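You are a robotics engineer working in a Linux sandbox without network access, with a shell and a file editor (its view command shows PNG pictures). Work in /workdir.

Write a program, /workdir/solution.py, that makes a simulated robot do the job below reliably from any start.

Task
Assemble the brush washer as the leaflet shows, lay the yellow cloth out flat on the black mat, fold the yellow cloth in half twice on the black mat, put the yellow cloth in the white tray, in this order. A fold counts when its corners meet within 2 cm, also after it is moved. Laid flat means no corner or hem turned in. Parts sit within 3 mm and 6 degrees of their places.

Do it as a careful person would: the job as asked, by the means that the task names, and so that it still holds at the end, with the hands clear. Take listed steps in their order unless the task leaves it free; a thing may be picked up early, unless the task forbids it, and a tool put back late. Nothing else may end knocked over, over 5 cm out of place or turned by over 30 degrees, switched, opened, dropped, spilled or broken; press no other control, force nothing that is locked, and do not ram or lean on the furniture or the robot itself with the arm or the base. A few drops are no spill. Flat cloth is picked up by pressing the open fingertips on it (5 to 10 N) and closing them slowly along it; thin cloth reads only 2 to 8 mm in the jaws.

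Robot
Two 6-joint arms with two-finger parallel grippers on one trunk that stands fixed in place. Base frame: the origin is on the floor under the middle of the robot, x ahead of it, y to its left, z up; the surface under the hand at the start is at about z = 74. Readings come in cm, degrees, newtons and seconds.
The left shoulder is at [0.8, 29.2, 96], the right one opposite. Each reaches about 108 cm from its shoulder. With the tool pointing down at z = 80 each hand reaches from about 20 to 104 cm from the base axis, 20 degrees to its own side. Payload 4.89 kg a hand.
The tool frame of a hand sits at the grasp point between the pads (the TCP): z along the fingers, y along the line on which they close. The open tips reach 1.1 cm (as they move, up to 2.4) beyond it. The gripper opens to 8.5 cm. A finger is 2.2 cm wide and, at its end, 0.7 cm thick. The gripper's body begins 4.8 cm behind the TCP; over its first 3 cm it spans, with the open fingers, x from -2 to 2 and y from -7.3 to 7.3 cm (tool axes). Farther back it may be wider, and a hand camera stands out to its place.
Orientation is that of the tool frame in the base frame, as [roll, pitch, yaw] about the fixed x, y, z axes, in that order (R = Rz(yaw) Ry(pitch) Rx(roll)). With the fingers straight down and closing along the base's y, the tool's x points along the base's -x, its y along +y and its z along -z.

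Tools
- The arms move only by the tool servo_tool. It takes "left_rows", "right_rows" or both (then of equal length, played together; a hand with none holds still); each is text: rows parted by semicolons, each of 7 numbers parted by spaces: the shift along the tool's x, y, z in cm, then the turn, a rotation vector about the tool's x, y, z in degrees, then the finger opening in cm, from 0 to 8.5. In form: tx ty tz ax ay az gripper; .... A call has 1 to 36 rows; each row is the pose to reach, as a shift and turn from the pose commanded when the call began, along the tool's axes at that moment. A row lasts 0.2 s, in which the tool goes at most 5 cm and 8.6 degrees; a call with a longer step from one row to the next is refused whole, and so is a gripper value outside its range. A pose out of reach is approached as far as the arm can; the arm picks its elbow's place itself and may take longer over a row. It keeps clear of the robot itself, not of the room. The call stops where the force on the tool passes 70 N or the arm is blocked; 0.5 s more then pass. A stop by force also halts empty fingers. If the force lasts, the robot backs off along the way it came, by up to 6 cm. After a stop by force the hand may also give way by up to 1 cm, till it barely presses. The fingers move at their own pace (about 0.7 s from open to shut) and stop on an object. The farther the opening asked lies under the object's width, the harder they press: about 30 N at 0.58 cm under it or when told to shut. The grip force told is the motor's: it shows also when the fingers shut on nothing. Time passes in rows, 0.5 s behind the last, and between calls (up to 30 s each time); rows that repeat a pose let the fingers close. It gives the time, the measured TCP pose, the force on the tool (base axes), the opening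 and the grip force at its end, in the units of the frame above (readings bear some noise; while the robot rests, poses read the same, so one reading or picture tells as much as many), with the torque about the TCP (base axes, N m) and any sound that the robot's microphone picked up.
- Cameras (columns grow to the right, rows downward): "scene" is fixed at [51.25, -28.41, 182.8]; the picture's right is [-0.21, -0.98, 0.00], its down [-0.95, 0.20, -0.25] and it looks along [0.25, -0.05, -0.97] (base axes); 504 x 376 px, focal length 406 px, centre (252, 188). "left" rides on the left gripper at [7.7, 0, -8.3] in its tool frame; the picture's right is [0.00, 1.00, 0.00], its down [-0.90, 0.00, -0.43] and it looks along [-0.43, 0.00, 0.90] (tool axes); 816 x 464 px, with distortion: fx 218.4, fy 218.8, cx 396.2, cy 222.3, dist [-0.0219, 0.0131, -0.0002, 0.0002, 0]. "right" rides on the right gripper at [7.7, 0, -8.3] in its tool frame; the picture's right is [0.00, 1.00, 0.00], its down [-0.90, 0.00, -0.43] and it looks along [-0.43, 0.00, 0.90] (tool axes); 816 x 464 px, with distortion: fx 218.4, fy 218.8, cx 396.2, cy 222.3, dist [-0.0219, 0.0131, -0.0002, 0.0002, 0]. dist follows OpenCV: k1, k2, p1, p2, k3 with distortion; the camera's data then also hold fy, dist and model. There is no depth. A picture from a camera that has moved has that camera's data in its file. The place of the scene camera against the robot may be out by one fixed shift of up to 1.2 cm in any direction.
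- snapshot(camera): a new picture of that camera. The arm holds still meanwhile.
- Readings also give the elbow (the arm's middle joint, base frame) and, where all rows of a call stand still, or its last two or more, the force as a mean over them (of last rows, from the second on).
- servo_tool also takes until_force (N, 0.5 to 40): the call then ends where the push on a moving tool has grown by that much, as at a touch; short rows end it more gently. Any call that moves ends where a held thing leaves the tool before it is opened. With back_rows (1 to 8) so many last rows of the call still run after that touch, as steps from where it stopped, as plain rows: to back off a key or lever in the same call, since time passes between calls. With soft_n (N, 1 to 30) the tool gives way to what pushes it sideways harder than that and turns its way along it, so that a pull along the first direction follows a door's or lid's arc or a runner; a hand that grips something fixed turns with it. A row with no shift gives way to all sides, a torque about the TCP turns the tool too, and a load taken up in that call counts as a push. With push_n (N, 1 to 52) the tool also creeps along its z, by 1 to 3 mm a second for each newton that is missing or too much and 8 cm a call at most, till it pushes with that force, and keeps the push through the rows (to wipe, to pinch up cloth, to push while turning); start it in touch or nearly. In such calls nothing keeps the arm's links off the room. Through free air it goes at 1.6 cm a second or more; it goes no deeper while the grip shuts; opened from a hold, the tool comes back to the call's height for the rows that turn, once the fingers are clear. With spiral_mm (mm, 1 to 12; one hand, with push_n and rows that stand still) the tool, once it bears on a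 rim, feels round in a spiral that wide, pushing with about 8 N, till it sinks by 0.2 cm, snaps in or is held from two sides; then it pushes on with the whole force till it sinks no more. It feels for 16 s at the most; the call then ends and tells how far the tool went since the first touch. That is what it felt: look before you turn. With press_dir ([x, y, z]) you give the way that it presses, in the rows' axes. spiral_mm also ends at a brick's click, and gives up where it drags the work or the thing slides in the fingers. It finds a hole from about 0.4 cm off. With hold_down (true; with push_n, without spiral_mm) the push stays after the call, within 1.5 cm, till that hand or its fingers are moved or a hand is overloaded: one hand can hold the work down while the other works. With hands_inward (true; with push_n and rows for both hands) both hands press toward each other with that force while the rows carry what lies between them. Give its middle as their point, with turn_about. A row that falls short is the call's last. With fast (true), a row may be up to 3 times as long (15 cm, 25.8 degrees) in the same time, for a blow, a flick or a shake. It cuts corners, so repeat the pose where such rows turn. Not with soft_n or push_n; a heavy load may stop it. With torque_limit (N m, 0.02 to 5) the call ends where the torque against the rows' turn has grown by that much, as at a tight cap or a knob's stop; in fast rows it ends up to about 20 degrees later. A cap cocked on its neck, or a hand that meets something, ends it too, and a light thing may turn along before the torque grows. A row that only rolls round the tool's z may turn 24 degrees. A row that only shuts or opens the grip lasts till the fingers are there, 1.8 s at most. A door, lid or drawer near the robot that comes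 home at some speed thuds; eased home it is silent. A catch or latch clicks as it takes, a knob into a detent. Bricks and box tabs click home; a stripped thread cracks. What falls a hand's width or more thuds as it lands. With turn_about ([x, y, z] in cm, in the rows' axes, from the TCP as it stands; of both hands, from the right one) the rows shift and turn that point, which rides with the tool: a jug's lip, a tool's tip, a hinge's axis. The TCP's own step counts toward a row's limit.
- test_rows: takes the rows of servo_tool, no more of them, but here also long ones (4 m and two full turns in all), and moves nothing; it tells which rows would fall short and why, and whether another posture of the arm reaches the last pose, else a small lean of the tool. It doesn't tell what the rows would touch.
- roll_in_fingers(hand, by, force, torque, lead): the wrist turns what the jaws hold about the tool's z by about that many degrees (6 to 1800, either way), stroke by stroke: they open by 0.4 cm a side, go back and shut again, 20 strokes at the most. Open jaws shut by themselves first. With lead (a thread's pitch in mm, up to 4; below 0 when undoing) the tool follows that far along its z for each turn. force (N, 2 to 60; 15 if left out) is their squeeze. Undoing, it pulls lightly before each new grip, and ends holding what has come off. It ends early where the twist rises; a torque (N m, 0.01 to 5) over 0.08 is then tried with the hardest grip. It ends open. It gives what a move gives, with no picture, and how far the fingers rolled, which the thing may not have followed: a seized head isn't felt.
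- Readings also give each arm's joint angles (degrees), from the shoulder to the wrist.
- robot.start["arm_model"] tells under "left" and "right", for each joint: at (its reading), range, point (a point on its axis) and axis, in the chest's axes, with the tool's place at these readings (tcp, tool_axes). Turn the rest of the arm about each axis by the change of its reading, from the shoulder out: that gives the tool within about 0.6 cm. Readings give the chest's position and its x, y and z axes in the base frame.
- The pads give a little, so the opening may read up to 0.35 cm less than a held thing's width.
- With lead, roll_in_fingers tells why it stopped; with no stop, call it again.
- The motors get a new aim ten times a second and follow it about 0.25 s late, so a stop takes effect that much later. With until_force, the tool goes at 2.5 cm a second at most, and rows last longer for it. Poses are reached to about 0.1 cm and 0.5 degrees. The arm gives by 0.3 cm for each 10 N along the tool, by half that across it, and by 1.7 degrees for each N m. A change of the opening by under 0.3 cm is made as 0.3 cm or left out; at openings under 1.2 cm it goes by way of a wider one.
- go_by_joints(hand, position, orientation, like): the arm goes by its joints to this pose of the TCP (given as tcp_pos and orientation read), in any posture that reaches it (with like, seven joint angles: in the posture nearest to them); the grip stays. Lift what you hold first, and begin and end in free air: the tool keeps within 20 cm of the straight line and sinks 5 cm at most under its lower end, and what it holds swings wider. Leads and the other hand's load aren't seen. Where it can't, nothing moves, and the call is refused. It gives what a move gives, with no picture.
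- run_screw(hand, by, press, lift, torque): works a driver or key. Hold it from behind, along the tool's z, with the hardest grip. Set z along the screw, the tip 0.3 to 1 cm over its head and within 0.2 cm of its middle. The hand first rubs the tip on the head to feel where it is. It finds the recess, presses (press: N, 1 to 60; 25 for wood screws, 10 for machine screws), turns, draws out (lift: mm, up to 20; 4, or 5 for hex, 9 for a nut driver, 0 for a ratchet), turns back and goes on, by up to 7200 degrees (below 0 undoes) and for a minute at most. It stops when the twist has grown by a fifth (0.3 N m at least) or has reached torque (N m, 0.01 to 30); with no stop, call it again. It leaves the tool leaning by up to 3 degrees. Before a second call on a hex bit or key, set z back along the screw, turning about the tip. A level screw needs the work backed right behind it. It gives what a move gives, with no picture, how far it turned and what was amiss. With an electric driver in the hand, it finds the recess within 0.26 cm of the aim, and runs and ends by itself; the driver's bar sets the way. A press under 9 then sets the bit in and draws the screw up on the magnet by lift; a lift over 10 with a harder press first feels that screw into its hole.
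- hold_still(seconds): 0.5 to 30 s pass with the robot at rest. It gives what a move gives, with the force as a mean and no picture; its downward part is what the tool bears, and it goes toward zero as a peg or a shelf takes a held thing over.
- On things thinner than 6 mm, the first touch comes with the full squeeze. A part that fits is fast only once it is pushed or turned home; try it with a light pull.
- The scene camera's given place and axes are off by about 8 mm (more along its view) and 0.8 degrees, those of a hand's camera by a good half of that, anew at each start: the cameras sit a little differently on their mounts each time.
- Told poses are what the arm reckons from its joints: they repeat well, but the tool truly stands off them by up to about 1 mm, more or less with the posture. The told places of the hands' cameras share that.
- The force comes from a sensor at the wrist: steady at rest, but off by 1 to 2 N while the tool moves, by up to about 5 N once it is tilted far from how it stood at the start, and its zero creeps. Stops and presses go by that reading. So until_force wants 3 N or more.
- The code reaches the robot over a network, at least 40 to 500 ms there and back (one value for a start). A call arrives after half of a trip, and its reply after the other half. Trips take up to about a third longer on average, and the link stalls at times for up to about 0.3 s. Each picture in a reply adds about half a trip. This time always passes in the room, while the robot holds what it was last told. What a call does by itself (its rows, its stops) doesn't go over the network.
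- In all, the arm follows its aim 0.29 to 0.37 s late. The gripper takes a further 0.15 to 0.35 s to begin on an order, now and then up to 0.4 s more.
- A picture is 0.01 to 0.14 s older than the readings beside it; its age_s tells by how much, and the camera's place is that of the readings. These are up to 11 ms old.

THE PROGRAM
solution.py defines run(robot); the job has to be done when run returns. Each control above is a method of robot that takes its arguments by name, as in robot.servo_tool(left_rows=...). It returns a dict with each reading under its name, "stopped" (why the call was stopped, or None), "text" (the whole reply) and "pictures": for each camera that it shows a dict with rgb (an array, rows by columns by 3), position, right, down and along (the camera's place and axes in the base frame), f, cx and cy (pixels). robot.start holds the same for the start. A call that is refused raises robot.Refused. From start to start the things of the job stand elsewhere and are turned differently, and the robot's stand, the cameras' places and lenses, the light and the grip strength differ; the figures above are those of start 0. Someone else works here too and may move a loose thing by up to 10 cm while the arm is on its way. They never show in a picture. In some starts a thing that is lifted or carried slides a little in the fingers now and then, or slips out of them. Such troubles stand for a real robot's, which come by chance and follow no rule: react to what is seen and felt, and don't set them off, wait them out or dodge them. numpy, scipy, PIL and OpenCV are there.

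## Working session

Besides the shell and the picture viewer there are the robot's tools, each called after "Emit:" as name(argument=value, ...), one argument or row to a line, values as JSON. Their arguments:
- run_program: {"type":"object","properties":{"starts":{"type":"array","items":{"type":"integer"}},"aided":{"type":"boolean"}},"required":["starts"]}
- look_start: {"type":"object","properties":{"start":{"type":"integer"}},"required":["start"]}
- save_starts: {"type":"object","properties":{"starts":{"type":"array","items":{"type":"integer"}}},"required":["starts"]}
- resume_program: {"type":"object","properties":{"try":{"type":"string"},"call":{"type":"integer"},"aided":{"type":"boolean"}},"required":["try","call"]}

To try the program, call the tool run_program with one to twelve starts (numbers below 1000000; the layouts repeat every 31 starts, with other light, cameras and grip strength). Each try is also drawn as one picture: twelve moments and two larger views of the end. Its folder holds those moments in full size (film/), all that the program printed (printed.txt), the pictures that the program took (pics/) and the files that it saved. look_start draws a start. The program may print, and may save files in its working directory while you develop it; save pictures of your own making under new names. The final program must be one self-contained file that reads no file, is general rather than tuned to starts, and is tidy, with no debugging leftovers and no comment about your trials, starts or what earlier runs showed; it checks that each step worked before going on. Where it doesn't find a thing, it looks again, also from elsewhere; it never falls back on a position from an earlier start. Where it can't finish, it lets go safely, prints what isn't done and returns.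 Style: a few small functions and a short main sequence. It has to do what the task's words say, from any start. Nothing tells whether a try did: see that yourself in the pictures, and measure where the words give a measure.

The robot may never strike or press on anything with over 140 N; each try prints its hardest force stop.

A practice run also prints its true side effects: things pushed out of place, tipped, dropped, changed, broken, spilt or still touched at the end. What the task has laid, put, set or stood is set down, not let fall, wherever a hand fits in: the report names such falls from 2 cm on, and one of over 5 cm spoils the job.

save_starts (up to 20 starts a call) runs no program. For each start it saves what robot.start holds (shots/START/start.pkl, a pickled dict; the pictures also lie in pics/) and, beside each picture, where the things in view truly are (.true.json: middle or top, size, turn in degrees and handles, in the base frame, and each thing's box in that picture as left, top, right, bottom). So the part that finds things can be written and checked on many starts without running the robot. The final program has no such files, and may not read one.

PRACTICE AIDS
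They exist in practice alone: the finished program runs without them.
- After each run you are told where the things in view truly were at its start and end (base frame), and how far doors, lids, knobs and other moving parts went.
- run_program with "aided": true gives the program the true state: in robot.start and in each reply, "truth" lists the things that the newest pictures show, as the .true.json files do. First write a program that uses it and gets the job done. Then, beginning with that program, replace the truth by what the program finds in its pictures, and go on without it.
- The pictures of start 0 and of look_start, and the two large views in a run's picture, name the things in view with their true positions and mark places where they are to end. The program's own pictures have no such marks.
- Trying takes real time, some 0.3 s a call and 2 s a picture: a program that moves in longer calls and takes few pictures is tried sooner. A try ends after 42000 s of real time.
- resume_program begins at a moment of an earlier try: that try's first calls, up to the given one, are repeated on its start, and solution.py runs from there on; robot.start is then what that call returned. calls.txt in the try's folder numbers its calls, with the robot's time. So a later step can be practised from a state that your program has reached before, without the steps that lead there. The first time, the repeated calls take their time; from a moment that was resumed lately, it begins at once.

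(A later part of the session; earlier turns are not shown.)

```bash
cd /workdir && cat src/40_cloth_vision.py src/50_pinch.py
```

```text
# ---------------------------------------------------------------- seeing the cloth

CLOTH, LAYER = 29.3, 0.22


def silhouette(view, centre, reach, z=MAT_Z + 0.15):
    """The outline of the largest yellow patch near a place, as points on the plane at height z."""
    plan = Plan(centre[:2] - reach, centre[:2] + reach, z, reach / 170)
    rgb, seen = plan.draw(view)
    red, green, blue = np.moveaxis(rgb, -1, 0)
    strength = (green - blue) * (seen & (green > 0.58 * red) & (blue < 0.62 * green))
    yellow = strength > np.maximum(0.45 * cv2.dilate(strength, np.ones((7, 7))), 14)
    patches = cv2.findContours(cv2.morphologyEx(yellow.astype(np.uint8), cv2.MORPH_OPEN, np.ones((2, 2))),
                               cv2.RETR_EXTERNAL, cv2.CHAIN_APPROX_NONE)[0]
    patch = max(patches, key=cv2.contourArea, default=None)
    if patch is None or cv2.contourArea(patch) * plan.cell ** 2 < 2:
        raise Failed('the cloth is not in sight')
    return plan.points[patch[:, 0, 1], patch[:, 0, 0]]


def extreme(points, heading):
    """The point of an outline that lies farthest toward a heading."""
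    ahead = points @ unit(heading)
    tip = points[ahead > ahead.max() - 0.25].mean(0)
    return tip + (ahead.max() - tip @ unit(heading)) * unit(heading)


def straight_edge(points, start, end):
    """The line that fits the middle of the outline between two of its points, as (a, b, c) of ax + by + c = 0."""
    along = unit(heading_of(end - start))
    share = (points - start) @ along / max(apart(start, end), 1)
    middle = points[(abs(share - 0.5) < 0.36) & (abs((points - start) @ np.cross(UP, along)) < 3), :2]
    if len(middle) < 5:
        middle = np.array([start, end + 0.1 * along])[:, :2]
    dx, dy, x, y = cv2.fitLine(middle.astype(np.float32), cv2.DIST_HUBER, 0.1, 0.01, 0.01).ravel()
    return np.array([dy, -dx, dx * y - dy * x])


class Shape:
    """The cloth from above: its `tips`, and the `corners` where its straight edges would meet.

    Both run near left, near right, far right, far left; side k runs from corner k to the next.
    """

    def __init__(self, points):
        flat = points[:, :2].astype(np.float32)
        self.points, self.share = points, cv2.contourArea(flat) / CLOTH ** 2
        self.turn = wrap(cv2.minAreaRect(flat)[2], 90)
        self.outward = self.turn + np.array([135, 225, 315, 45])
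        self.tips = np.array([extreme(points, heading) for heading in self.outward])
        edges = np.array([straight_edge(points, self.tips[k], self.tips[(k + 1) % 4]) for k in range(4)])
        self.corners = np.array([at_height(c / (c[2] + 1e-9), points[0, 2]) for c in np.cross(np.roll(edges, 1, 0), edges)])
        self.sides = np.linalg.norm(self.corners - np.roll(self.corners, -1, 0), axis=1)
        self.missing = np.array([(c - t) @ unit(h) for c, t, h in zip(self.corners, self.tips, self.outward)])

    def beside(self, corner, distance, outward):
        """The outermost point of the side that faces outward, over a finger's width, at a distance from a corner."""
        along = unit(outward + 90) * np.sign(wrap(outward - self.outward[corner]))
        start = self.corners[corner] + distance * along
        edge = self.points[abs((self.points - start) @ along) < 1.1]
        return start + ((edge - start) @ unit(outward)).max() * unit(outward)

    def is_whole(self):
        return self.share > 0.95 and self.sides.min() > CLOTH - 1.3

    def is_folded(self, folds, leeway=0.0):
        """Whether no layer stands out from the outline that so many folds leave."""
        longest = (CLOTH + 1.6 if folds == 1 else CLOTH / 2 + 1.4, CLOTH / 2 + (1.1 if folds == 1 else 1.4))
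        return 0.94 - leeway / 10 < self.share * 2 ** folds < 1.16 + leeway / 10 and (self.sides < np.tile(longest, 2) + leeway).all()


def hem_of(view, point, axis):
    """For a strip that has a ridge along an axis: where its hems cross the axis, and how much length the ridge takes."""
    offsets = silhouette(view, point, 19, MAT_Z + 2 * LAYER) - point
    along, across = offsets @ unit(axis), offsets @ unit(axis + 90)
    hems = np.median([0, *along[(along < 3) & (abs(abs(across) - 5.5) < 1)]])
    ends = across[abs(along - hems - 3.5) < 0.5]
    return point + hems * unit(axis), CLOTH - (np.ptp(ends) if len(ends) else 0)


# ---------------------------------------------------------------- pinching the cloth

FINGERTIP = 0.7
SOME_CLOTH, ALL_LAYERS = 0.12, 0.3


def shortfall(opening):
    """How far short of their shut length the fingers end at an opening."""
    return 0.027 * max(opening - 2.6, 0) * (opening - 0.4)


def sideways(hand, pose, spare=0):
    """The pose leaned as far as the reach asks, but only so that both fingertips stay level."""
    return suited(hand, pose, pose.heading + 180 * (unit(pose.heading) @ (pose.tip - SHOULDER[hand]) < 0), spare)


def camera_side(hand, place, closing, wish):
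    """Of the two headings that close the fingers along a line, the one nearer to the wish that the wrist allows."""
    poses = [suited(hand, Pose(place, closing + turn)) for turn in (90, -90)]
    return min(poses, key=lambda pose: (abs(arm_at(hand, pose)[1]) > 165, abs(pose.heading - wish))).heading


class Grip:
    """Two fingertips set down `outer` and `inner` cm in from a corner; the inner one stays put.

    An outer finger that starts beside the cloth stands lower, on the mat, and so pushes all layers up.
    With both fingers on the cloth, only the top layer comes.
    """
    window = 1.8

    def __init__(self, hand, point, inward, wish, outer=-1, inner=3.2, layers=1, turn=0, lean=0):
        self.hand, self.point, self.inward, self.closing = hand, point, inward, inward + turn
        self.inner, self.opening, self.layers = inner, inner - outer, layers
        self.rise = self.step = (0.11 + 0.06 * layers) * (outer < 0)
        self.camera = camera_side(hand, point, self.closing, wish)
        self.lean = sideways(hand, Pose(self.middle(0) + 2 * UP, self.camera, lean * unit(inward))).lean

    def middle(self, opening):
        return self.point + unit(self.inward) * (self.inner - opening / 2)

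    def pose(self, opening, height=0):
        slope = self.rise / (max(opening, 2) + FINGERTIP)
        z = MAT_Z + self.layers * LAYER - slope * (opening + FINGERTIP) / 2 - shortfall(opening) + height
        return Pose(at_height(self.middle(max(opening, 0.4)), z), self.camera,
                    self.lean + np.degrees(slope) * unit(self.closing), opening)

    def aim(self, view):
        """Correct the grip's point from a close view."""
        points = silhouette(view, self.point, 8, MAT_Z + 0.7 * self.layers * LAYER)
        along, across = (abs((points - self.point) @ unit(self.inward + turn)) for turn in (0, 90))
        points = points[(along < 2.5) & (across < self.window)]
        if not len(points):
            raise Failed('the cloth has moved')
        self.point, self.rise = extreme(points, self.inward + 180), self.step


class Edge(Grip):
    """A grip that is set on an edge instead of a corner."""
    window = 0.3


class Ridge(Edge):
    """Both fingertips close along an edge onto a point of it, raising a ridge across all layers of the cloth."""

    def __init__(self, hand, point, inward, wish, inset, layers=1, lean=0):
        self.inset = inset
        super().__init__(hand, point, inward, wish, 0, 4, layers, turn=90, lean=lean)

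    def middle(self, opening):
        return self.point + self.inset * unit(self.inward)


def stroke(rig, grips, openings):
    """Press on the cloth and go through the openings; returns why it was stopped, if it was."""
    rows = {}
    for hand, grip in grips.items():
        height = rig.pose(hand).tip[2] - grip.pose(rig.width(hand)).tip[2]
        rows[hand] = [grip.pose(opening, height) for opening in openings]
    return rig.play(rows, push_n=8)


def load_on(rig, grip, unloaded):
    """Which fingertip bears the press: from -1 for the outer one alone to 1 for the inner one alone."""
    force, moment = rig.wrench(grip.hand) - unloaded
    along, across = unit(grip.closing), unit(grip.closing + 90)
    offset = -(100 * moment @ across + FINGER * force @ along) / max(force[2], 3)
    return np.clip(2 * offset / (grip.opening + FINGERTIP), -1, 1)


def press(rig, grips, opening):
    """Set the open fingertips down, and tip the tools till both fingers bear."""
    rig.go({hand: grip.pose(opening, 1.0) for hand, grip in grips.items()}, settle=4)
    unloaded = {hand: rig.wrench(hand) for hand in grips}
    stroke(rig, grips, [opening] * 4)
    for change in (0.12, 0.09, 0.06, 0.03):
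        stroke(rig, grips, [opening] * 3)
        loads = {grip: load_on(rig, grip, unloaded[hand]) for hand, grip in grips.items()}
        if max(map(abs, loads.values())) < 0.55:
            return
        for grip, load in loads.items():
            grip.rise = min(grip.rise + change * load, grip.step + 0.2)


def pinch_once(rig, grips):
    """Press the open fingertips on the cloth, close them slowly along it, and lift a little."""
    opening = max(grip.opening for grip in grips.values())
    rig.travel({hand: grip.pose(opening).backed(6) for hand, grip in grips.items()})
    for hand, grip in grips.items():
        grip.aim(rig.look(hand))
    press(rig, grips, opening)
    for _ in range(3):
        if not stroke(rig, grips, [*np.arange(min(map(rig.width, grips)) - 0.4, 1.15, -0.4), 0, 0, 0]):
            break
    for _ in range(3):
        if not rig.play({hand: [grip.pose(0, height) for height in (0.7, 1.5)] for hand, grip in grips.items()}):
            break


def pinch(rig, grips):
    for _ in range(3):
        pinch_once(rig, grips)
        grips = {hand: grip for hand, grip in grips.items() if not SOME_CLOTH < rig.width(hand) < 1.5}
        if not grips:
            return
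        let_go(rig, {hand: grip.closing + 180 for hand, grip in grips.items()}, 4)
    raise Failed('the cloth could not be pinched up')


def unpinch(rig, grips):
    """Set the grips down and stroke what they hold flat again."""
    rig.go({hand: grip.pose(0, 0.4) for hand, grip in grips.items()})
    stroke(rig, grips, [0] * 4)
    stroke(rig, grips, np.arange(1.3, 5, 0.4))
    rig.go({hand: grip.pose(5).backed(6) for hand, grip in grips.items()})


def pinch_layers(rig, grips, least):
    """Pinch up the cloth, and undo it if a grip reads thinner than it should."""
    pinch_once(rig, grips)
    if not all(least < rig.width(hand) < 1.5 for hand in grips):
        unpinch(rig, grips)
        raise Failed('the fingers did not catch every layer')


def pinch_pair(rig, grips):
    """Pinch with both hands: at once if they have room, else the nearer first, which then leans aside."""
    if apart(grips[LEFT].point, grips[RIGHT].point) > 26:
        return pinch(rig, grips)
    first, second = sorted(HANDS, key=lambda hand: grips[hand].point[0])
    rig.travel({second: PARKED[second]})
    pinch(rig, {first: grips[first]})
    rig.go({first: rig.pose(first).but(lean=24 * unit(heading_of(grips[second].point - grips[first].point)))})
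    pinch(rig, {second: grips[second]})


def let_go(rig, outward, widest, **push):
    """Move each outer finger outward while the inner one stays, then lift; a push strokes the cloth flat."""
    if push:
        rig.play({hand: [rig.pose(hand)] * 2 for hand in outward}, **push)
    rows = {}
    for hand, heading in outward.items():
        now, width = rig.pose(hand), max(rig.width(hand), 0.3)
        _, side, down = now.rotation.as_matrix().T
        side = side * np.sign(side @ unit(heading))
        rows[hand] = [now.moved(side * (opening - width) / 2 + down * shortfall(opening)).but(opening=opening)
                      for opening in np.linspace(1.3, widest, int(2 * widest) - 1)]
    rig.play(rows, **push)
    rig.go(*({hand: rig.pose(hand).moved(z * UP) for hand in outward} for z in (0.3, 6)), step=2)


def poise(rig, place, height, line, opening=0.0, bias=0.0):
    """Bring the right hand over a place, its fingers one behind the other along a line; returns its pose."""
    pose = Pose(at_height(place, MAT_Z + height), camera_side(RIGHT, place, line, 180), bias * unit(line), opening)
    rig.travel({RIGHT: sideways(RIGHT, pose, 3)})
    return rig.pose(RIGHT)


def iron(rig, start, outward):
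    """Hold the cloth down with one finger and stroke it flat with the other, which is set a little higher."""
    pose = poise(rig, start, 1.4, outward, 1.3, 2.6)
    rig.play({RIGHT: [pose] * 4}, push_n=5)
    let_go(rig, {RIGHT: outward}, 8.3, push_n=5)


def pat(rig, corner, outward):
    """Press a raised corner down."""
    pose = poise(rig, corner - 1.4 * unit(outward), 3, outward)
    rig.play({RIGHT: [pose] * 16}, push_n=5)
    rig.go({RIGHT: rig.pose(RIGHT).moved(4 * UP)}, step=1)


def tap(rig, point, outward, depth):
    """Push the shut fingers along the mat against an edge, so that the layers that stand out slide in."""
    pose = poise(rig, point + 2.2 * unit(outward), 0.6, outward)
    rig.go({RIGHT: pose.moved(-1.2 * UP)}, step=0.15, until_force=3)
    pose = rig.pose(RIGHT).moved(0.1 * UP)
    rig.go(*({RIGHT: pose.moved(-way * unit(outward))} for way in (0, 1.5 + depth, 1.5 + depth, 0)), step=0.4)
```

```bash
cd /workdir && cat src/60_cloth.py src/90_main.py; cat dev/build.sh; cat dev/expH.py; cat dev/trC.py | head -60; cat dev/trA.py; cat dev/ids.py.txt
```

```text
# ---------------------------------------------------------------- spreading, folding and carrying the cloth

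HANG = 31
VEE, GUIDE = 18, 0.3


def inward_at(shape, corner):
    """The heading from a point of the outline into the cloth that lies round it."""
    ring = np.array([unit(heading) for heading in range(0, 360, 4)])
    outline = shape.points[:, :2].astype(np.float32)
    inside = [cv2.pointPolygonTest(outline, (corner + 5 * v)[:2].tolist(), False) > 0 for v in ring]
    return heading_of(ring[inside].sum(0))


def pair(left, right, twists):
    """Both hands with their tips at two points and their wrists apart; the cameras face outward, turned by the twists."""
    axis = heading_of(right - left)
    lean = 1.2 * max(25 - apart(left, right), 0) * unit(axis)
    return {LEFT: Pose(left, axis + 180 - twists[0], lean), RIGHT: Pose(right, axis + twists[1], -lean)}


class Cloth:
    """The steps with the cloth. It is laid by drawing it up over the table's near edge, which smooths it."""

    def __init__(self, rig, mat):
        self.rig, self.mat = rig, at_height(mat, MAT_Z)
        self.near, self.left = mat[0] - MAT_SIZE[0] / 2, mat[1] + MAT_SIZE[1] / 2
        self.folds, self.layered, self.strokes, self.misses = 0, False, np.zeros(4, int), 0

    def look(self, *places):
        """The cloth's shape, seen from over the first of the places, or else of the table, where it shows."""
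        for place in (*places, *(self.mat + offset for offset in ((-3, 2, 0), (-3, -30, 0), (-3, 20, 0)))):
            with contextlib.suppress(Failed):
                shape = self.look_over(place)
                low, high = shape.points.min(0), shape.points.max(0)
                cut_off = high[0] > place[0] + 17 or max(high[1] - place[1], place[1] - low[1]) > 27
                return self.look_over((low + high) / 2 + (1, 0, 0)) if cut_off else shape
        raise Failed('the yellow cloth was not found')

    def look_over(self, place):
        self.rig.travel({LEFT: Pose(self.mat + (-20, 50, 24), 110, opening=4),
                         RIGHT: Pose(at_height(place, MAT_Z) + (7, 0, 25), 180, (-8, 0, 0), 8.5)})
        return Shape(silhouette(self.rig.look(RIGHT), place, 28, MAT_Z + 0.15 + 0.4 * (self.folds == 2)))

    def by_turns(self, *choices):
        """The first choice, and another one after each miss."""
        return choices[self.misses % len(choices)]

    def check_held(self):
        if min(map(self.rig.width, HANDS)) < SOME_CLOTH - 0.03:
            raise Failed('the cloth slipped out of the fingers')

    def span(self):
        return apart(self.rig.pose(LEFT).tip, self.rig.pose(RIGHT).tip)

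    def abreast(self, x, y, z, span, twists):
        left = np.array([self.near + x, y, MAT_Z + z])
        return {hand: sideways(hand, pose, 1.2) for hand, pose in pair(left, left - (0, span, 0), twists).items()}

    def hang(self, y, span):
        """Lift the held edge and swing it round till the cloth hangs from hands that are side by side."""
        left, right = self.rig.pose(LEFT), self.rig.pose(RIGHT)
        axis = heading_of(right.tip - left.tip)
        twists = np.array([wrap(axis + 180 - left.heading), wrap(right.heading - axis)])
        square, ways = 180 * np.round(twists / 180), []
        for share in np.linspace(0, 1, 5):
            tip = at_height(left.tip + (np.array([self.near + 7, y, 0]) - left.tip) * share, MAT_Z + HANG - 14 * (1 - share))
            ways.append(pair(tip, tip + span * unit(axis + wrap(-90 - axis) * share), twists + (square - twists) * share))
        self.rig.go(*ways, step=3)
        self.check_held()
        return square

    def spread(self, grips):
        """Hang the cloth from two grips, pull its top edge taut and lay it on the mat."""
        rig, inset = self.rig, 0.7 * grips[LEFT].inner
        y, end = self.left - 2.5 - inset, CLOTH + 2.8 - inset
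        pinch_pair(rig, grips)
        square = self.hang(y, np.clip(self.span(), 15, CLOTH - 2 * inset - 2))
        rig.go({RIGHT: rig.pose(RIGHT).moved((0, self.span() - 31, 0))}, step=0.4, until_force=3)
        span = self.span() - 0.5
        ways = [(-9, HANG, 0), (-9, 8, 0), (11.5, 4, -30), (end - 3, 2.5, -45), (end, 0.7, -45)]
        rig.go(*(self.abreast(x, y, z, span, square + twist) for x, z, twist in ways), step=2.5)
        let_go(rig, {LEFT: 45, RIGHT: -45}, grips[LEFT].inner + 0.8, push_n=5)

    def fetch(self, shape, point, goal):
        """With the right hand, draw a point of the outline low over the mat to a goal."""
        rig, inward = self.rig, inward_at(shape, point)
        pinch(rig, {RIGHT: Grip(RIGHT, point, inward, 230)})
        start = rig.pose(RIGHT)
        goal = start.but(tip=at_height(goal, MAT_Z + 0.7))
        rig.go({RIGHT: start.moved(1.2 * UP)}, {RIGHT: goal.moved(2 * UP)}, {RIGHT: goal}, step=2.5)
        let_go(rig, {RIGHT: inward + 180}, 4, push_n=5)

    def open_out(self, shape):
        """Spread the cloth from two neighbouring corners of its outline; where it lies in layers, by the top one."""
        left, right = extreme(shape.points, 125), extreme(shape.points, 235)
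        if shape.share > 0.62:
            left, right = shape.tips[[0, 3]]
        elif apart(left, right) < 11:
            right = extreme(shape.points, 70)
        nearest = min(left, right, key=lambda point: point[0])
        if nearest[0] < self.near + 1:
            point = min(shape.points, key=lambda point: apart(point, (self.near + 9, nearest[1])))
            return self.fetch(shape, point, (max(point[0], self.near + 7) + 8, point[1]))
        peel = dict(outer=1.2, inner=5.2, layers=2) if self.layered and shape.share < 0.62 else {}
        if peel and apart(left, right) < 19:
            self.layered = False
            pinch(self.rig, {RIGHT: Grip(RIGHT, left, inward_at(shape, left), 230, **peel)})
            return self.put_down()
        if not reaches(LEFT, Pose(left + 3 * unit(inward_at(shape, left)) + 2 * UP, 90)):
            return self.fetch(shape, left, (self.near + 6, self.left - 5))
        axis = heading_of(right - left)
        self.spread({LEFT: Grip(LEFT, left, inward_at(shape, left), axis + 180, **peel),
                     RIGHT: Grip(RIGHT, right, inward_at(shape, right), axis + 360, **peel)})
        self.layered, self.strokes = not peel, np.zeros(4, int)

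    def smooth(self, shape, corners):
        """Iron corners that are turned in, beginning behind the flap."""
        for k in corners:
            self.strokes[k] += 1
            way = np.clip(2 * shape.missing[k] + 2.5, 6.5, 12)
            iron(self.rig, shape.corners[k] - way * unit(shape.outward[k]), shape.outward[k])

    def put_down(self):
        """Draw whatever the hands still hold onto the mat and let go."""
        rig = self.rig
        holding = [hand for hand in HANDS if rig.opening[hand] == 0 and rig.width(hand) > SOME_CLOTH - 0.03]
        for hand in set(HANDS) - set(holding) if holding else ():
            with contextlib.suppress(Failed):
                rig.travel({hand: PARKED[hand]})
        low = all(rig.pose(hand).tip[2] < MAT_Z + 4 and rig.pose(hand).tip[0] > self.near for hand in holding)
        if len(holding) == 1 or not low:
            span = self.span() if len(holding) == 2 else 25
            y = self.left - (-8 if LEFT not in holding else 5 if RIGHT in holding else 12)
            end = 28 if LEFT in holding else 35
            lifted = {hand: rig.pose(hand).but(tip=at_height(rig.pose(hand).tip, MAT_Z + HANG)) for hand in holding}
            lefts = [np.array([self.near + x, y, MAT_Z + z]) for x, z in ((-7, HANG), (-7, 8), (end - 1, 3), (end, 1))]
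            for way in [lifted] + [pair(left, left - (0, span, 0), (0, 0)) for left in lefts]:
                with contextlib.suppress(Failed):
                    rig.go({hand: way[hand] for hand in holding}, step=2.5)
        for hand in holding:
            with contextlib.suppress(Failed):
                let_go(rig, {hand: 0}, 4)

    def fold(self, y):
        """Lift the cloth by both ends of its middle line, so that it hangs doubled, and lay it down like that."""
        rig = self.rig
        held = {hand: rig.pose(hand) for hand in HANDS}
        start = held[LEFT].tip
        turn = wrap(-90 - heading_of(held[RIGHT].tip - start))

        def hands(left, share=1):
            swing = spin(share * turn)
            return {hand: Pose(left + swing.apply(pose.tip - start) * (0.99, 0.99, 0), pose.heading + share * turn,
                               swing.apply(pose.lean)) for hand, pose in held.items()}

        ways = [np.array([self.near + x, y, MAT_Z + z]) for x, z in ((-7, 17), (-7, 6), (8, 4), (14, 2), (15, 1))]
        top = at_height(start, ways[0][2])
        rig.go(*(hands(top + (ways[0] - top) * share ** 2, share) for share in (0, 0.25, 0.5, 0.75)), *map(hands, ways), step=2.2)
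        self.check_held()
        let_go(rig, {LEFT: 0, RIGHT: 0}, 3.5)
        self.folds += 1

    def first_fold(self, shape):
        left, right = (shape.corners[[0, 1]] + shape.corners[[3, 2]]) / 2
        axis = heading_of(right - left)
        inset = self.by_turns(1.5, 1.9, 1.2)
        pinch_layers(self.rig, {LEFT: Ridge(LEFT, left, axis, 90, inset), RIGHT: Ridge(RIGHT, right, axis + 180, 270, inset)},
                     SOME_CLOTH)
        self.fold(self.left - 3)

    def raise_ridge(self, fold, hem):
        """Draw the pinched strip on till a ridge rises across it; the left fingers keep its crest in the middle."""
        rig, ahead = self.rig, unit(hem.inward)
        rig.travel({LEFT: hem.pose(4).backed(6)})
        for way, step in ((0.4, 1.2), (1.8, 0.4)):
            hem.point = hem.point + way * ahead
            fold.point = fold.point + way * ahead
            rig.go({LEFT: hem.pose(4, GUIDE).moved(0.4 * ahead), RIGHT: fold.pose(0, 1.1)}, step=step, settle=1)
        rig.go({LEFT: hem.pose(4).backed(6).moved(ahead)})
        for _ in range(6):
            hem.point, slack = hem_of(rig.look(LEFT), hem.point, hem.inward)
            if slack > 2.8:
                return
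            fold.point = fold.point + 0.5 * ahead
            rig.go({RIGHT: fold.pose(0, 1.1)}, settle=1)

    def second_fold(self, shape):
        """Take the strip by the middle of its fold and, at the hems, by the ridge that runs out from there."""
        rig, (near, far) = self.rig, (shape.corners[[0, 3]] + shape.corners[[1, 2]]) / 2
        axis = heading_of(far - near)
        fold = Ridge(RIGHT, far, axis + 180, 180, self.by_turns(1.1, 0.8, 1.5), 2, VEE)
        hem = Ridge(LEFT, near, axis, 180, 1.5, 2, VEE)
        pinch_layers(rig, {RIGHT: fold}, ALL_LAYERS)
        self.raise_ridge(fold, hem)
        rig.go({LEFT: hem.pose(6.5, 3)}, {LEFT: hem.pose(6.5, 0.5)}, step=1)
        rig.play({LEFT: [hem.pose(opening, 0.5) for opening in (*np.linspace(5.8, 1.2, 8), 0, 0, 0)]})
        if not ALL_LAYERS < rig.width(LEFT) < 0.7:
            unpinch(rig, {LEFT: hem, RIGHT: fold})
            raise Failed('the fingers did not catch both hems in one crease')
        self.fold(self.left - 5)
        self.neaten(self.look())

    def neaten(self, shape):
        """Square the stack of corners and press it down."""
        if shape.is_folded(2, leeway=2):
            tap(self.rig, shape.beside(0, 3, shape.turn + 180), shape.turn + 180, 2.0)
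            shape = self.look()
            pat(self.rig, shape.tips[0], shape.outward[0])

    def find_tray(self):
        middle = self.mat + (0, -36, 0)
        views = [self.rig.look_from(RIGHT, middle + offset, heading)
                 for offset, heading in (((6, 3, 24), 180), ((-3, 3, 24), 100), ((-8, 3, 24), 20))]
        confidence, position, rotation = find_part(TRAY, views, middle[:2] - (16, 10), middle[:2] + (16, 12))
        if confidence < 0.4:
            raise Failed('the white tray was not found')
        return position, wrap(heading_of(rotation.apply(unit(0))), 90)

    def stow(self, shape):
        """Gather the closed end of the second fold, which holds all layers, and tow the packet into the tray."""
        rig, (tray, turn) = self.rig, self.find_tray()
        grip = Edge(RIGHT, shape.beside(2, 1, shape.turn - 90), shape.turn + 90, 180, inner=4.4, layers=4)
        pinch_layers(rig, {RIGHT: grip}, ALL_LAYERS if self.misses < 2 else SOME_CLOTH)
        now, middle, ways = rig.pose(RIGHT), shape.corners.mean(0), []
        first = heading_of(now.tip - middle)
        last = first - shape.turn + turn - 90
        end = tray + apart(now.tip, middle) * unit(last)
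        frame = np.array([now.tip, now.tip + 12 * unit(first), end - 30 * unit(last - 5), end])
        for t in np.linspace(0, 1, 25)[1:]:
            place = np.array([(1 - t) ** 3, 3 * t * (1 - t) ** 2, 3 * t ** 2 * (1 - t), t ** 3]) @ frame
            heading = heading_of(place - middle)
            middle = place - 7 * unit(heading)
            z = MAT_Z + np.interp(apart(place, end), (0, 2, 8, 20, 40), (1.2, 2, 4, 5, 3))
            lean = 2.2 * max(self.mat[1] - 34 - place[1], 0) * unit(-90)
            ways.append({RIGHT: Pose(at_height(place, z), now.heading + heading - first, lean)})
        rig.go(*ways, step=2)
        let_go(rig, {RIGHT: grip.inward + 180 + heading - first}, grip.inner + 0.5)
        shape = self.look(tray + (-3, 5, 0))
        if abs(spin(-turn).apply(shape.points - tray)[:, :2]).max() > 13 or not shape.is_folded(2, leeway=2):
            self.folds, self.layered = 0, True
            raise Failed('the cloth does not lie folded in the tray')
        with contextlib.suppress(Failed):
            pat(rig, shape.tips[3], shape.outward[3])

    def next_step(self):
        """Look at the cloth and do what it needs next; returns whether it is in the tray."""
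        shape = self.look()
        if self.folds and not shape.is_folded(self.folds):
            print('The fold is not neat; the cloth is opened again.')
            self.folds, self.layered = 0, True
        turned_in = np.flatnonzero(shape.missing > np.take((0.55, 1.25, np.inf), self.strokes))
        if self.folds == 2:
            self.stow(shape)
            return True
        if self.folds == 1:
            self.second_fold(shape)
        elif shape.share > 0.9 and len(turned_in):
            self.smooth(shape, turned_in)
        elif shape.is_whole() and shape.missing.max() < 1.5:
            self.first_fold(shape)
        else:
            self.open_out(shape)
        return False

    def fold_and_stow(self):
        for _ in range(30):
            try:
                if self.next_step():
                    return
                self.misses = 0
            except Failed as problem:
                print('Trying again:', problem)
                self.misses += 1
                self.put_down()
        raise Failed(f'the cloth is not {("laid flat and folded", "folded twice", "in the tray")[self.folds]}')


def run(robot):
    rig = Rig(robot)
    try:
        mat, views = survey(rig)
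        Washer(rig, mat, views).assemble()
        Cloth(rig, mat).fold_and_stow()
    except Failed as problem:
        print('The job is not done:', problem)
    with contextlib.suppress(Failed):
        rig.travel(PARKED)
#!/bin/bash
cd /workdir; cat src/*.py dev/spy.py dev/trC.py dev/ids.py.txt "$@" > solution.py
_hem_of = hem_of
def hem_of(view, point, axis):
    e, s = _hem_of(view, point, axis); builtins.print('(%.1f/%.1f)' % (s, CLOTH - np.ptp(CC()[:, 1])), end='', file=_f); return e, s
_neaten = Cloth.neaten
def neaten(c, shape):
    global CAP
    if not shape.is_folded(2, leeway=.4): CAP = 0
    else: _neaten(c, shape)
Cloth.neaten = neaten
_next = Cloth.next_step
def next_step(c):
    if SPY.t > CAP: print('CAPPED'); return True
    return _next(c)
Cloth.next_step = next_step
_run = run
def run(robot):
    global SPY, SLACK, LIFT, STOW, CAP; SPY = Spy(robot); k = STARTS.index(sid(robot))
    SLACK, LIFT, STOW, CAP = (2.2, 3.6)[k % 2], (0.9, 1.6)[k // 2 % 2], ((4.4, {}), (3.0, {}), (4.4, dict(push_n=5)))[k % 3], 380
    print('SLACK', SLACK, LIFT, STOW)
    Washer.assemble = lambda w: 0
    try: _run(SPY)
    except Exception: print('CRASH', traceback.format_exc()[-400:])
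def CC(): return np.array(SPY.truth['yellow cloth']['own_corners'])
def near_c(rig, h, r=6.5):
    p = rig.pose(h); t = p.rotation.inv().apply(CC() - p.tip); return ' '.join('c%d%s' % (i, (t[i]*[1, 1, -1]).round(1)) for i in np.argsort(np.linalg.norm(t, axis=1)) if np.linalg.norm(t[i]) < r)
def snap(rig, hands, tag):
    old, SPY.tag = SPY.tag, tag
    for h in hands: rig.look(h)
    SPY.tag = old
LOADS = {}
_load_on = load_on
def load_on(rig, grip, unloaded):
    r = _load_on(rig, grip, unloaded); LOADS.setdefault(grip.hand, []).append('%.2f:%.1f' % (grip.rise, r))
    return r
def _pinched(r, rig, grips):
    snap(rig, grips, 'up'); s = ' | '.join('%s w%.2f %s (%s)' % (h[0], rig.width(h), '' if isinstance(g, Ridge) else near_c(rig, h), LOADS[h][-1]) for h, g in grips.items()); LOADS.clear(); return s
trace(None, 'pinch_once', _pinched, 'pinch')
trace(Cloth, 'fetch', lambda *a: '')
trace(Cloth, 'spread', lambda r, c, g: 'peel' if g[LEFT].layers > 1 else '')
trace(Cloth, 'put_down', lambda *a: '')
def cstate():
    t = SPY.truth['yellow cloth']; C = CC(); D = np.linalg.norm(C[:, None] - C, axis=2); s = 'z %s' % (C[:, 2]-74.2).round(1)
    if D.max() < 15: s += ' SPREAD %.1f xy %.1f x%s y%s' % (D.max(), np.linalg.norm((C[:, None] - C)[..., :2], axis=2).max(), (C - C.mean(0))[:, 0].round(1), (C - C.mean(0))[:, 1].round(1))
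    elif t['lies_open'] < 0.62 and np.sort(D, 1)[:, 1].max() < 7: s += ' PAIRS ' + ' '.join('%d-%d%s %.1f' % (i, j, (C[i] - C[j]).round(1), D[i, j]) for i in np.argsort(-C[:, 1]) for j in range(4) if i != j and D[i, j] < 7 and (C[i, 2], i) > (C[j, 2], j))
    return s
def _look(r, c, *a):
    t = SPY.truth['yellow cloth']; C = CC(); s = 'open %.2f share %.2f' % (t['lies_open'], r.share)
    if r.share > 0.85:
        i = np.linalg.norm(C[None]-r.corners[:, None], axis=2).argmin(1)
        return s + ' sides %s miss %s true %s z %s %s' % (r.sides.round(1), r.missing.round(1), np.array([(r.corners[k]-C[i[k]])@unit(r.outward[k]) for k in range(4)]).round(1), (C[i, 2]-74.2).round(1), i)
    st = cstate(); return s + (' sides %s ' % r.sides.round(1) if 'P' in st else ' ') + st
trace(Cloth, 'look', _look)
trace(Cloth, 'find_tray', lambda r, c: err((TRAY, r[0], spin(r[1]))))
trace(None, 'iron', lambda *a: '', 'iron')
trace(None, 'pat', lambda *a: '', 'pat')
_tap = tap
def tap(rig, *a):
    C0 = CC(); _tap(rig, *a); snap(rig, [RIGHT], 'tapped'); print('#%d tap moved x%s y%s tipz %.2f' % (SPY.n, (CC() - C0)[:, 0].round(1), (CC() - C0)[:, 1].round(1), rig.pose(RIGHT).tip[2] - MAT_Z))
_let_go = let_go
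def let_go(rig, outward, widest, *a, **k):
    loud = np.ptp(CC(), axis=0).max() < 31 and all(rig.width(h) > 0.09 for h in outward) and not k
    if loud: snap(rig, outward, 'laid'); before = cstate()
    _let_go(rig, outward, widest, *a, **k)
    if loud and 'SPREAD' in before: print('   laid', before)
_fold = Cloth.fold
def fold(c, *a):
    if c.span() < 18: snap(c.rig, [LEFT], 'ridge'); print('#%d ridge w%.2f slack %.1f' % (SPY.n, c.rig.width(LEFT), CLOTH - np.ptp(CC()[:, 1])))
    return _fold(c, *a)
Cloth.fold = fold
trace(Cloth, 'second_fold', None, 'f2')
trace(Washer, '__init__', lambda r, w, *a: [p.name for p in PARTS if p not in w.things])
trace(Washer, 'plan', lambda r, w, part, *a: (part.name, r[0][0], round(r[1].heading), round(np.linalg.norm(r[1].lean)), r[2]))
trace(Washer, 'pick', lambda r, w, part, hand, *a: (err(r), w.rig.width(hand)))
trace(Washer, 'search', lambda r, w, part, n: err(w.things[part]))
trace(Washer, 'relocate', lambda r, w, *a: err(w.things[BASE]))
TD = []
trace(Washer, 'touch_down', None); _td = Washer.touch_down
def _t(w, *a): TD.append(round(float(_td(w, *a)), 2)); return TD[-1]
Washer.touch_down = _t
trace(Washer, 'insert', lambda r, w, hand, thing, goal: 'rim-%.2f end-%.2f' % (TD[-2]-TD[-1], TD[-2]-w.bearing_height(hand)))
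SUP = []; _rf = Washer.refit
def _r(w, *a): r = _rf(w, *a); SUP.append('%s%.2f' % (r[1][0].name[0], r[0])); return r
Washer.refit = _r
def _sup(): s = ' '.join(SUP); SUP.clear(); return s
trace(Washer, 'inspect', lambda r, w: err(w.things[BASE]) + ' ' + _sup())
IDS = {(55.55, -46.67): 0, (54.51, -36.67): 1, (50.33, -39.41): 2, (47.46, -45.64): 3, (56.71, -42.7): 4, (50.77, -34.02): 5, (55.85, -49.9): 6, (51.98, -31.47): 7, (46.14, -41.3): 8, (45.78, -39.68): 9, (56.0, -43.11): 10, (51.79, -47.34): 11, (51.53, -35.71): 12, (60.54, -41.65): 13, (45.21, -40.57): 14, (54.87, -40.4): 15, (54.32, -34.05): 16, (54.67, -48.61): 17, (60.04, -39.74): 18, (59.01, -53.14): 19, (49.53, -37.92): 20, (67.39, -44.08): 21, (46.09, -39.29): 22, (62.82, -40.17): 23, (65.5, -46.33): 24, (48.57, -41.22): 25, (63.52, -48.58): 26, (49.42, -46.97): 27, (55.46, -54.61): 28, (46.75, -38.52): 29, (54.51, -39.17): 30}
def sid(robot): return min(IDS.items(), key=lambda k: np.hypot(*(np.array(k[0])-robot.start['right_tcp_pos'][:2])))[1]
STARTS = [2, 3, 4, 6, 10, 13, 14, 20, 21, 24, 25, 30]
```

```bash
cd /workdir; ls runs/023_start4/pics | head -80; cat dev/pics.py; cat dev/mock2.py
```

```text
000_left.json
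000_left.png
000_right.json
000_right.png
000_scene.json
000_scene.png
002_right.json
002_right.png
005_right.json
005_right.png
008_right.json
008_right.png
011_right.json
011_right.png
013_right.json
013_right.png
016_right.json
016_right.png
018_left.json
018_left.png
021_left.json
021_left.png
024_left.json
024_left.png
026_left.json
026_left.png
029_left.json
029_left.png
032_right.json
032_right.png
035_right.json
035_right.png
038_right.json
038_right.png
051_left.json
051_left.png
054_left.json
054_left.png
056_right.json
056_right.png
074_left.json
074_left.png
076_left.json
076_left.png
079_left.json
079_left.png
083_left.json
083_left.png
086_left.json
086_left.png
089_right.json
089_right.png
091_right.json
091_right.png
094_right.json
094_right.png
096_right.json
096_right.png
099_left.json
099_left.png
101_left.json
101_left.png
104_right.json
104_right.png
119_left.json
119_left.png
122_left.json
122_left.png
124_left.json
124_left.png
132_left.json
132_left.png
135_left.json
135_left.png
137_right.json
137_right.png
139_right.json
139_right.png
142_left.json
142_left.png
import sys,glob,cv2,numpy as np,os
# pics.py cols file-globs... ; crop rows 60..330, cols 230..560 (env C=x0,x1,y0,y1, K=scale)
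x0,x1,y0,y1=map(int,os.environ.get('C','250,550,90,330').split(',')); K=float(os.environ.get('K',1)); ims=[]
for g in sys.argv[2:]:
    last=g.endswith('$'); fs=sorted(glob.glob(g.rstrip('$')))
    for f in fs[-1:] if last else fs:
        im=cv2.resize(cv2.imread(f)[y0:y1,x0:x1],None,fx=K,fy=K,interpolation=cv2.INTER_CUBIC if K>1 else cv2.INTER_AREA); cv2.putText(im,f.split('start')[1][:-4],(3,12),0,0.4,(0,255,0),1); ims.append(im)
c=int(sys.argv[1])
while len(ims)%c: ims.append(ims[0]*0)
cv2.imwrite('viz/a.png',np.vstack([np.hstack(ims[k:k+c]) for k in range(0,len(ims),c)]))
# kinematic stand-in with the parts' truth as vision: catches typos, reach and roll limits
import sys,os,pickle,json,glob,numpy as np
from scipy.spatial.transform import Rotation as Rot
sys.path.insert(0,'/workdir'); os.makedirs('/tmp/mock',exist_ok=True); os.chdir('/tmp/mock')
import solution as S
class Refused(Exception): pass
class M:
    Refused=Refused
    def __init__(s,k):
        st=s.start=pickle.load(open('/workdir/shots/%s/start.pkl'%k,'rb')); s.T={}
        for f in glob.glob('/workdir/shots/%s/pics/*.true.json'%k):
            for t in json.load(open(f))['things']: s.T.setdefault(t['name'],t)
        s.T['white tray']['centre']=s.T['white tray'].get('top') or s.T['white tray']['centre']
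        s.p={h:np.array(st[h+'_tcp_pos']) for h in('left','right')}; s.R={h:Rot.from_euler('xyz',st[h+'_orientation'],degrees=True) for h in s.p}; s.w={h:8.5 for h in s.p}; s.t=0; s.roll={}; s.held=0.3
    def rep(s):
        r=dict(time_s=s.t,stopped=None,text='',truth=list(s.T.values()))
        for h in s.p: r.update({h+'_tcp_pos':s.p[h].tolist(),h+'_orientation':s.R[h].as_euler('xyz',degrees=True).tolist(),h+'_grip_width':max(s.w[h],s.held),h+'_ft_force':[0,0,0],h+'_moment':[0,0,0]})
        return r
    def servo_tool(s,**kw):
        for h in s.p:
            if h+'_rows' not in kw: continue
            A=np.array([[float(x) for x in r.split()] for r in kw[h+'_rows'].split(';')]); assert len(A)<=36
            p0,R0=s.p[h],s.R[h]; bad=set()
            for a in A:
                p=p0+R0.apply(a[:3]); R=R0*Rot.from_rotvec(a[3:6],degrees=True); k=3 if kw.get('fast') else 1
                assert np.linalg.norm(p-s.p[h])<=5.001*k and (s.R[h].inv()*R).magnitude()<=np.radians(8.6*k) and 0<=a[6]<=8.5,(h,a)
                e,ro,_=S.arm_at(h,S.Pose.of(p,R,0))
                if e>81.3: bad.add('stretch%.1f@%s'%(e,p.round()))
                if abs(ro)>173 or abs(ro-s.roll.get(h,ro))>90: bad.add('roll')
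                s.p[h],s.R[h],s.w[h],s.roll[h]=p,R,a[6],ro
            if bad: S.print('!!',h,bad,s.p[h].round(1),'t',round(s.t))
        s.t+=0.2*len(A)+0.8; return s.rep()
    def snapshot(s,camera): return dict(pictures={camera:s.start['pictures'][camera]})
def setup(k):
    m=M(k); S.Spy.snapshot=lambda s,camera: m.snapshot(camera)
    S.find_mat=lambda v: np.array([*m.T['black mat']['top'][:2],0]); S.calibrate=lambda v,mo,mat: mat
    def fp(part,views,low,high,others=()):
        t=m.T[S.NAMES[part.name]]; return 0.9,S.at_height(t['centre'],74),S.spin(t['yaw'])
    S.find_part=fp; S.fit_edges=lambda part,views,p,r,*a,**k:(0.9,p,r); return m
if __name__=='__main__':
    pick=S.Washer.pick
    for k in sys.argv[1:]:
        m=setup(k)
        def pk(w,part,hand,grasp,width): m.held=width; return pick(w,part,hand,grasp,width)
        S.Washer.pick=pk; S.Washer.insert=lambda *a:0; S.print('== start',k); S.run(m); S.print('time',round(m.t))
```

```bash
cd /workdir && cat dev/spy.py; cat runs/023_start4/printed.txt | head -60 | cut -c1-220; echo; cat runs/023_start14/printed.txt | head -50 | cut -c1-220; ls dev
```

```text
# ======== development harness ========
import builtins, pickle, time, traceback
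np.set_printoptions(precision=2, suppress=True, linewidth=220)
_f = open('log.txt', 'w')
def print(*a): builtins.print(*a, file=_f, flush=True)
NAMES = {'base': 'brush washer base', 'tank': 'rinsing tank', 'plate': 'scrubbing plate', 'rest': 'notched brush rest', 'tray': 'white tray', 'cloth': 'yellow cloth'}
class Spy:
    def __init__(s, robot):
        s.robot, s.start, s.Refused, s.k, s.n, s.truth, s.tag, s.t, s.rig = robot, robot.start, robot.Refused, 0, 0, {}, 'start', 0, None; s.take(robot.start); s.n = 0
    def take(s, r):
        s.n += 1; s.t = r.get('time_s', s.t)
        for t in r.get('truth', []):
            if 'centre' in t: s.truth[t['name']] = t
        return r
    def servo_tool(s, **kw):
        r = s.take(s.robot.servo_tool(**kw))
        if 'spiral_mm' in kw: print('   spiral:', r['text'][:0], [l for l in r['text'].split('\n') if 'spiral' in l or 'felt' in l][:2], r['stopped'])
        elif r['stopped'] and 'as was asked' not in r['stopped']: print('   STOP #%d' % s.n, r['stopped'][:110])
        return r
    def snapshot(s, camera):
        r = s.take(s.robot.snapshot(camera=camera)); pic = r['pictures'][camera]; name = '%03d_%s_%s' % (s.k, s.tag, camera[0]); s.k += 1
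        cv2.imwrite(name + '.jpg', pic['rgb'][:, :, ::-1], [cv2.IMWRITE_JPEG_QUALITY, 97]); d = {k: v for k, v in pic.items() if k != 'rgb'}
        d.update(truth=dict(s.truth), cloth=s.truth.get('yellow cloth'), mount=s.rig.mounts[camera].copy(), call=s.n, tip=s.rig.pose(camera).tip, readings={k: v for k, v in s.rig.readings.items() if k.startswith(('left', 'right'))})
        pickle.dump(d, open(name + '.pkl', 'wb')); return r
def err(thing):
    t = SPY.truth.get(NAMES[thing[0].name])
    if not t: return thing[0].name + ' ?'
    c = thing[1] + thing[2].apply([0, 0, thing[0].size[2]/2])
    return '%s%s %.1f t%s' % (thing[0].name, c - t['centre'], wrap(heading_of(thing[2].apply(unit(0))) - t['yaw'], thing[0].symmetry), t['tilt'])
def trace(owner, name, after=None, tag=None):
    f = getattr(owner, name) if owner else globals()[name]
    def g(*a, **k):
        old = SPY.tag; SPY.tag = tag or (name.replace('_', '') if tag is None else old)
        try: r = f(*a, **k)
        except Failed as e: print('#%d t%.0f %s FAILED %s' % (SPY.n, SPY.t, name, str(e)[:120])); raise
        finally: SPY.tag = old
        if after:
            try: print('#%d t%.0f %s' % (SPY.n, SPY.t, name), after(r, *a))
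            except Exception: print('trace error', name, traceback.format_exc()[-200:])
        return r
    setattr(owner, name, g) if owner else globals().__setitem__(name, g)
_init = Rig.__init__
def _rig(s, robot): _init(s, robot); SPY.rig = s
Rig.__init__ = _rig
def fit_report():
    T = SPY.truth; b = T.get(NAMES['base']); out = []
    for part in (TANK, PLATE, REST):
        t = T.get(NAMES[part.name])
        if b and t: out.append('%s%s %.0f t%s' % (part.name, spin(-b['yaw']).apply(np.subtract(t['centre'], b['centre'])) + [0, 0, 1.1 - part.size[2]/2] - SEATS[part][0], wrap(t['yaw'] - b['yaw'], part.symmetry), t['tilt']))
    return ' '.join(out)

all.sh
brief.py
build.sh
cam.py
crop.py
data6.py
dims.py
env.py
exp1.py
exp2.py
exp3.py
exp4.py
expA.py
expB.py
expC.py
expD.py
expE.py
expF.py
expG.py
expH.py
f2.sh
heaps.py
ids.py
ids.py.txt
ids.txt
kin.py
ld.py
lg.sh
looks.py
mock.py
mock2.py
mock3.py
mont.py
motion0.py
pics.py
plan.py
r1.py
r2.py
r3.py
r4.py
r5.py
r6.py
r7.py
res.sh
sheet.py
spy.py
src_011
src_012
src_016
src_017
src_023
src_028
src_029
sub.py
t_cal.py
t_parts.py
tab.py
trA.py
trC.py
```

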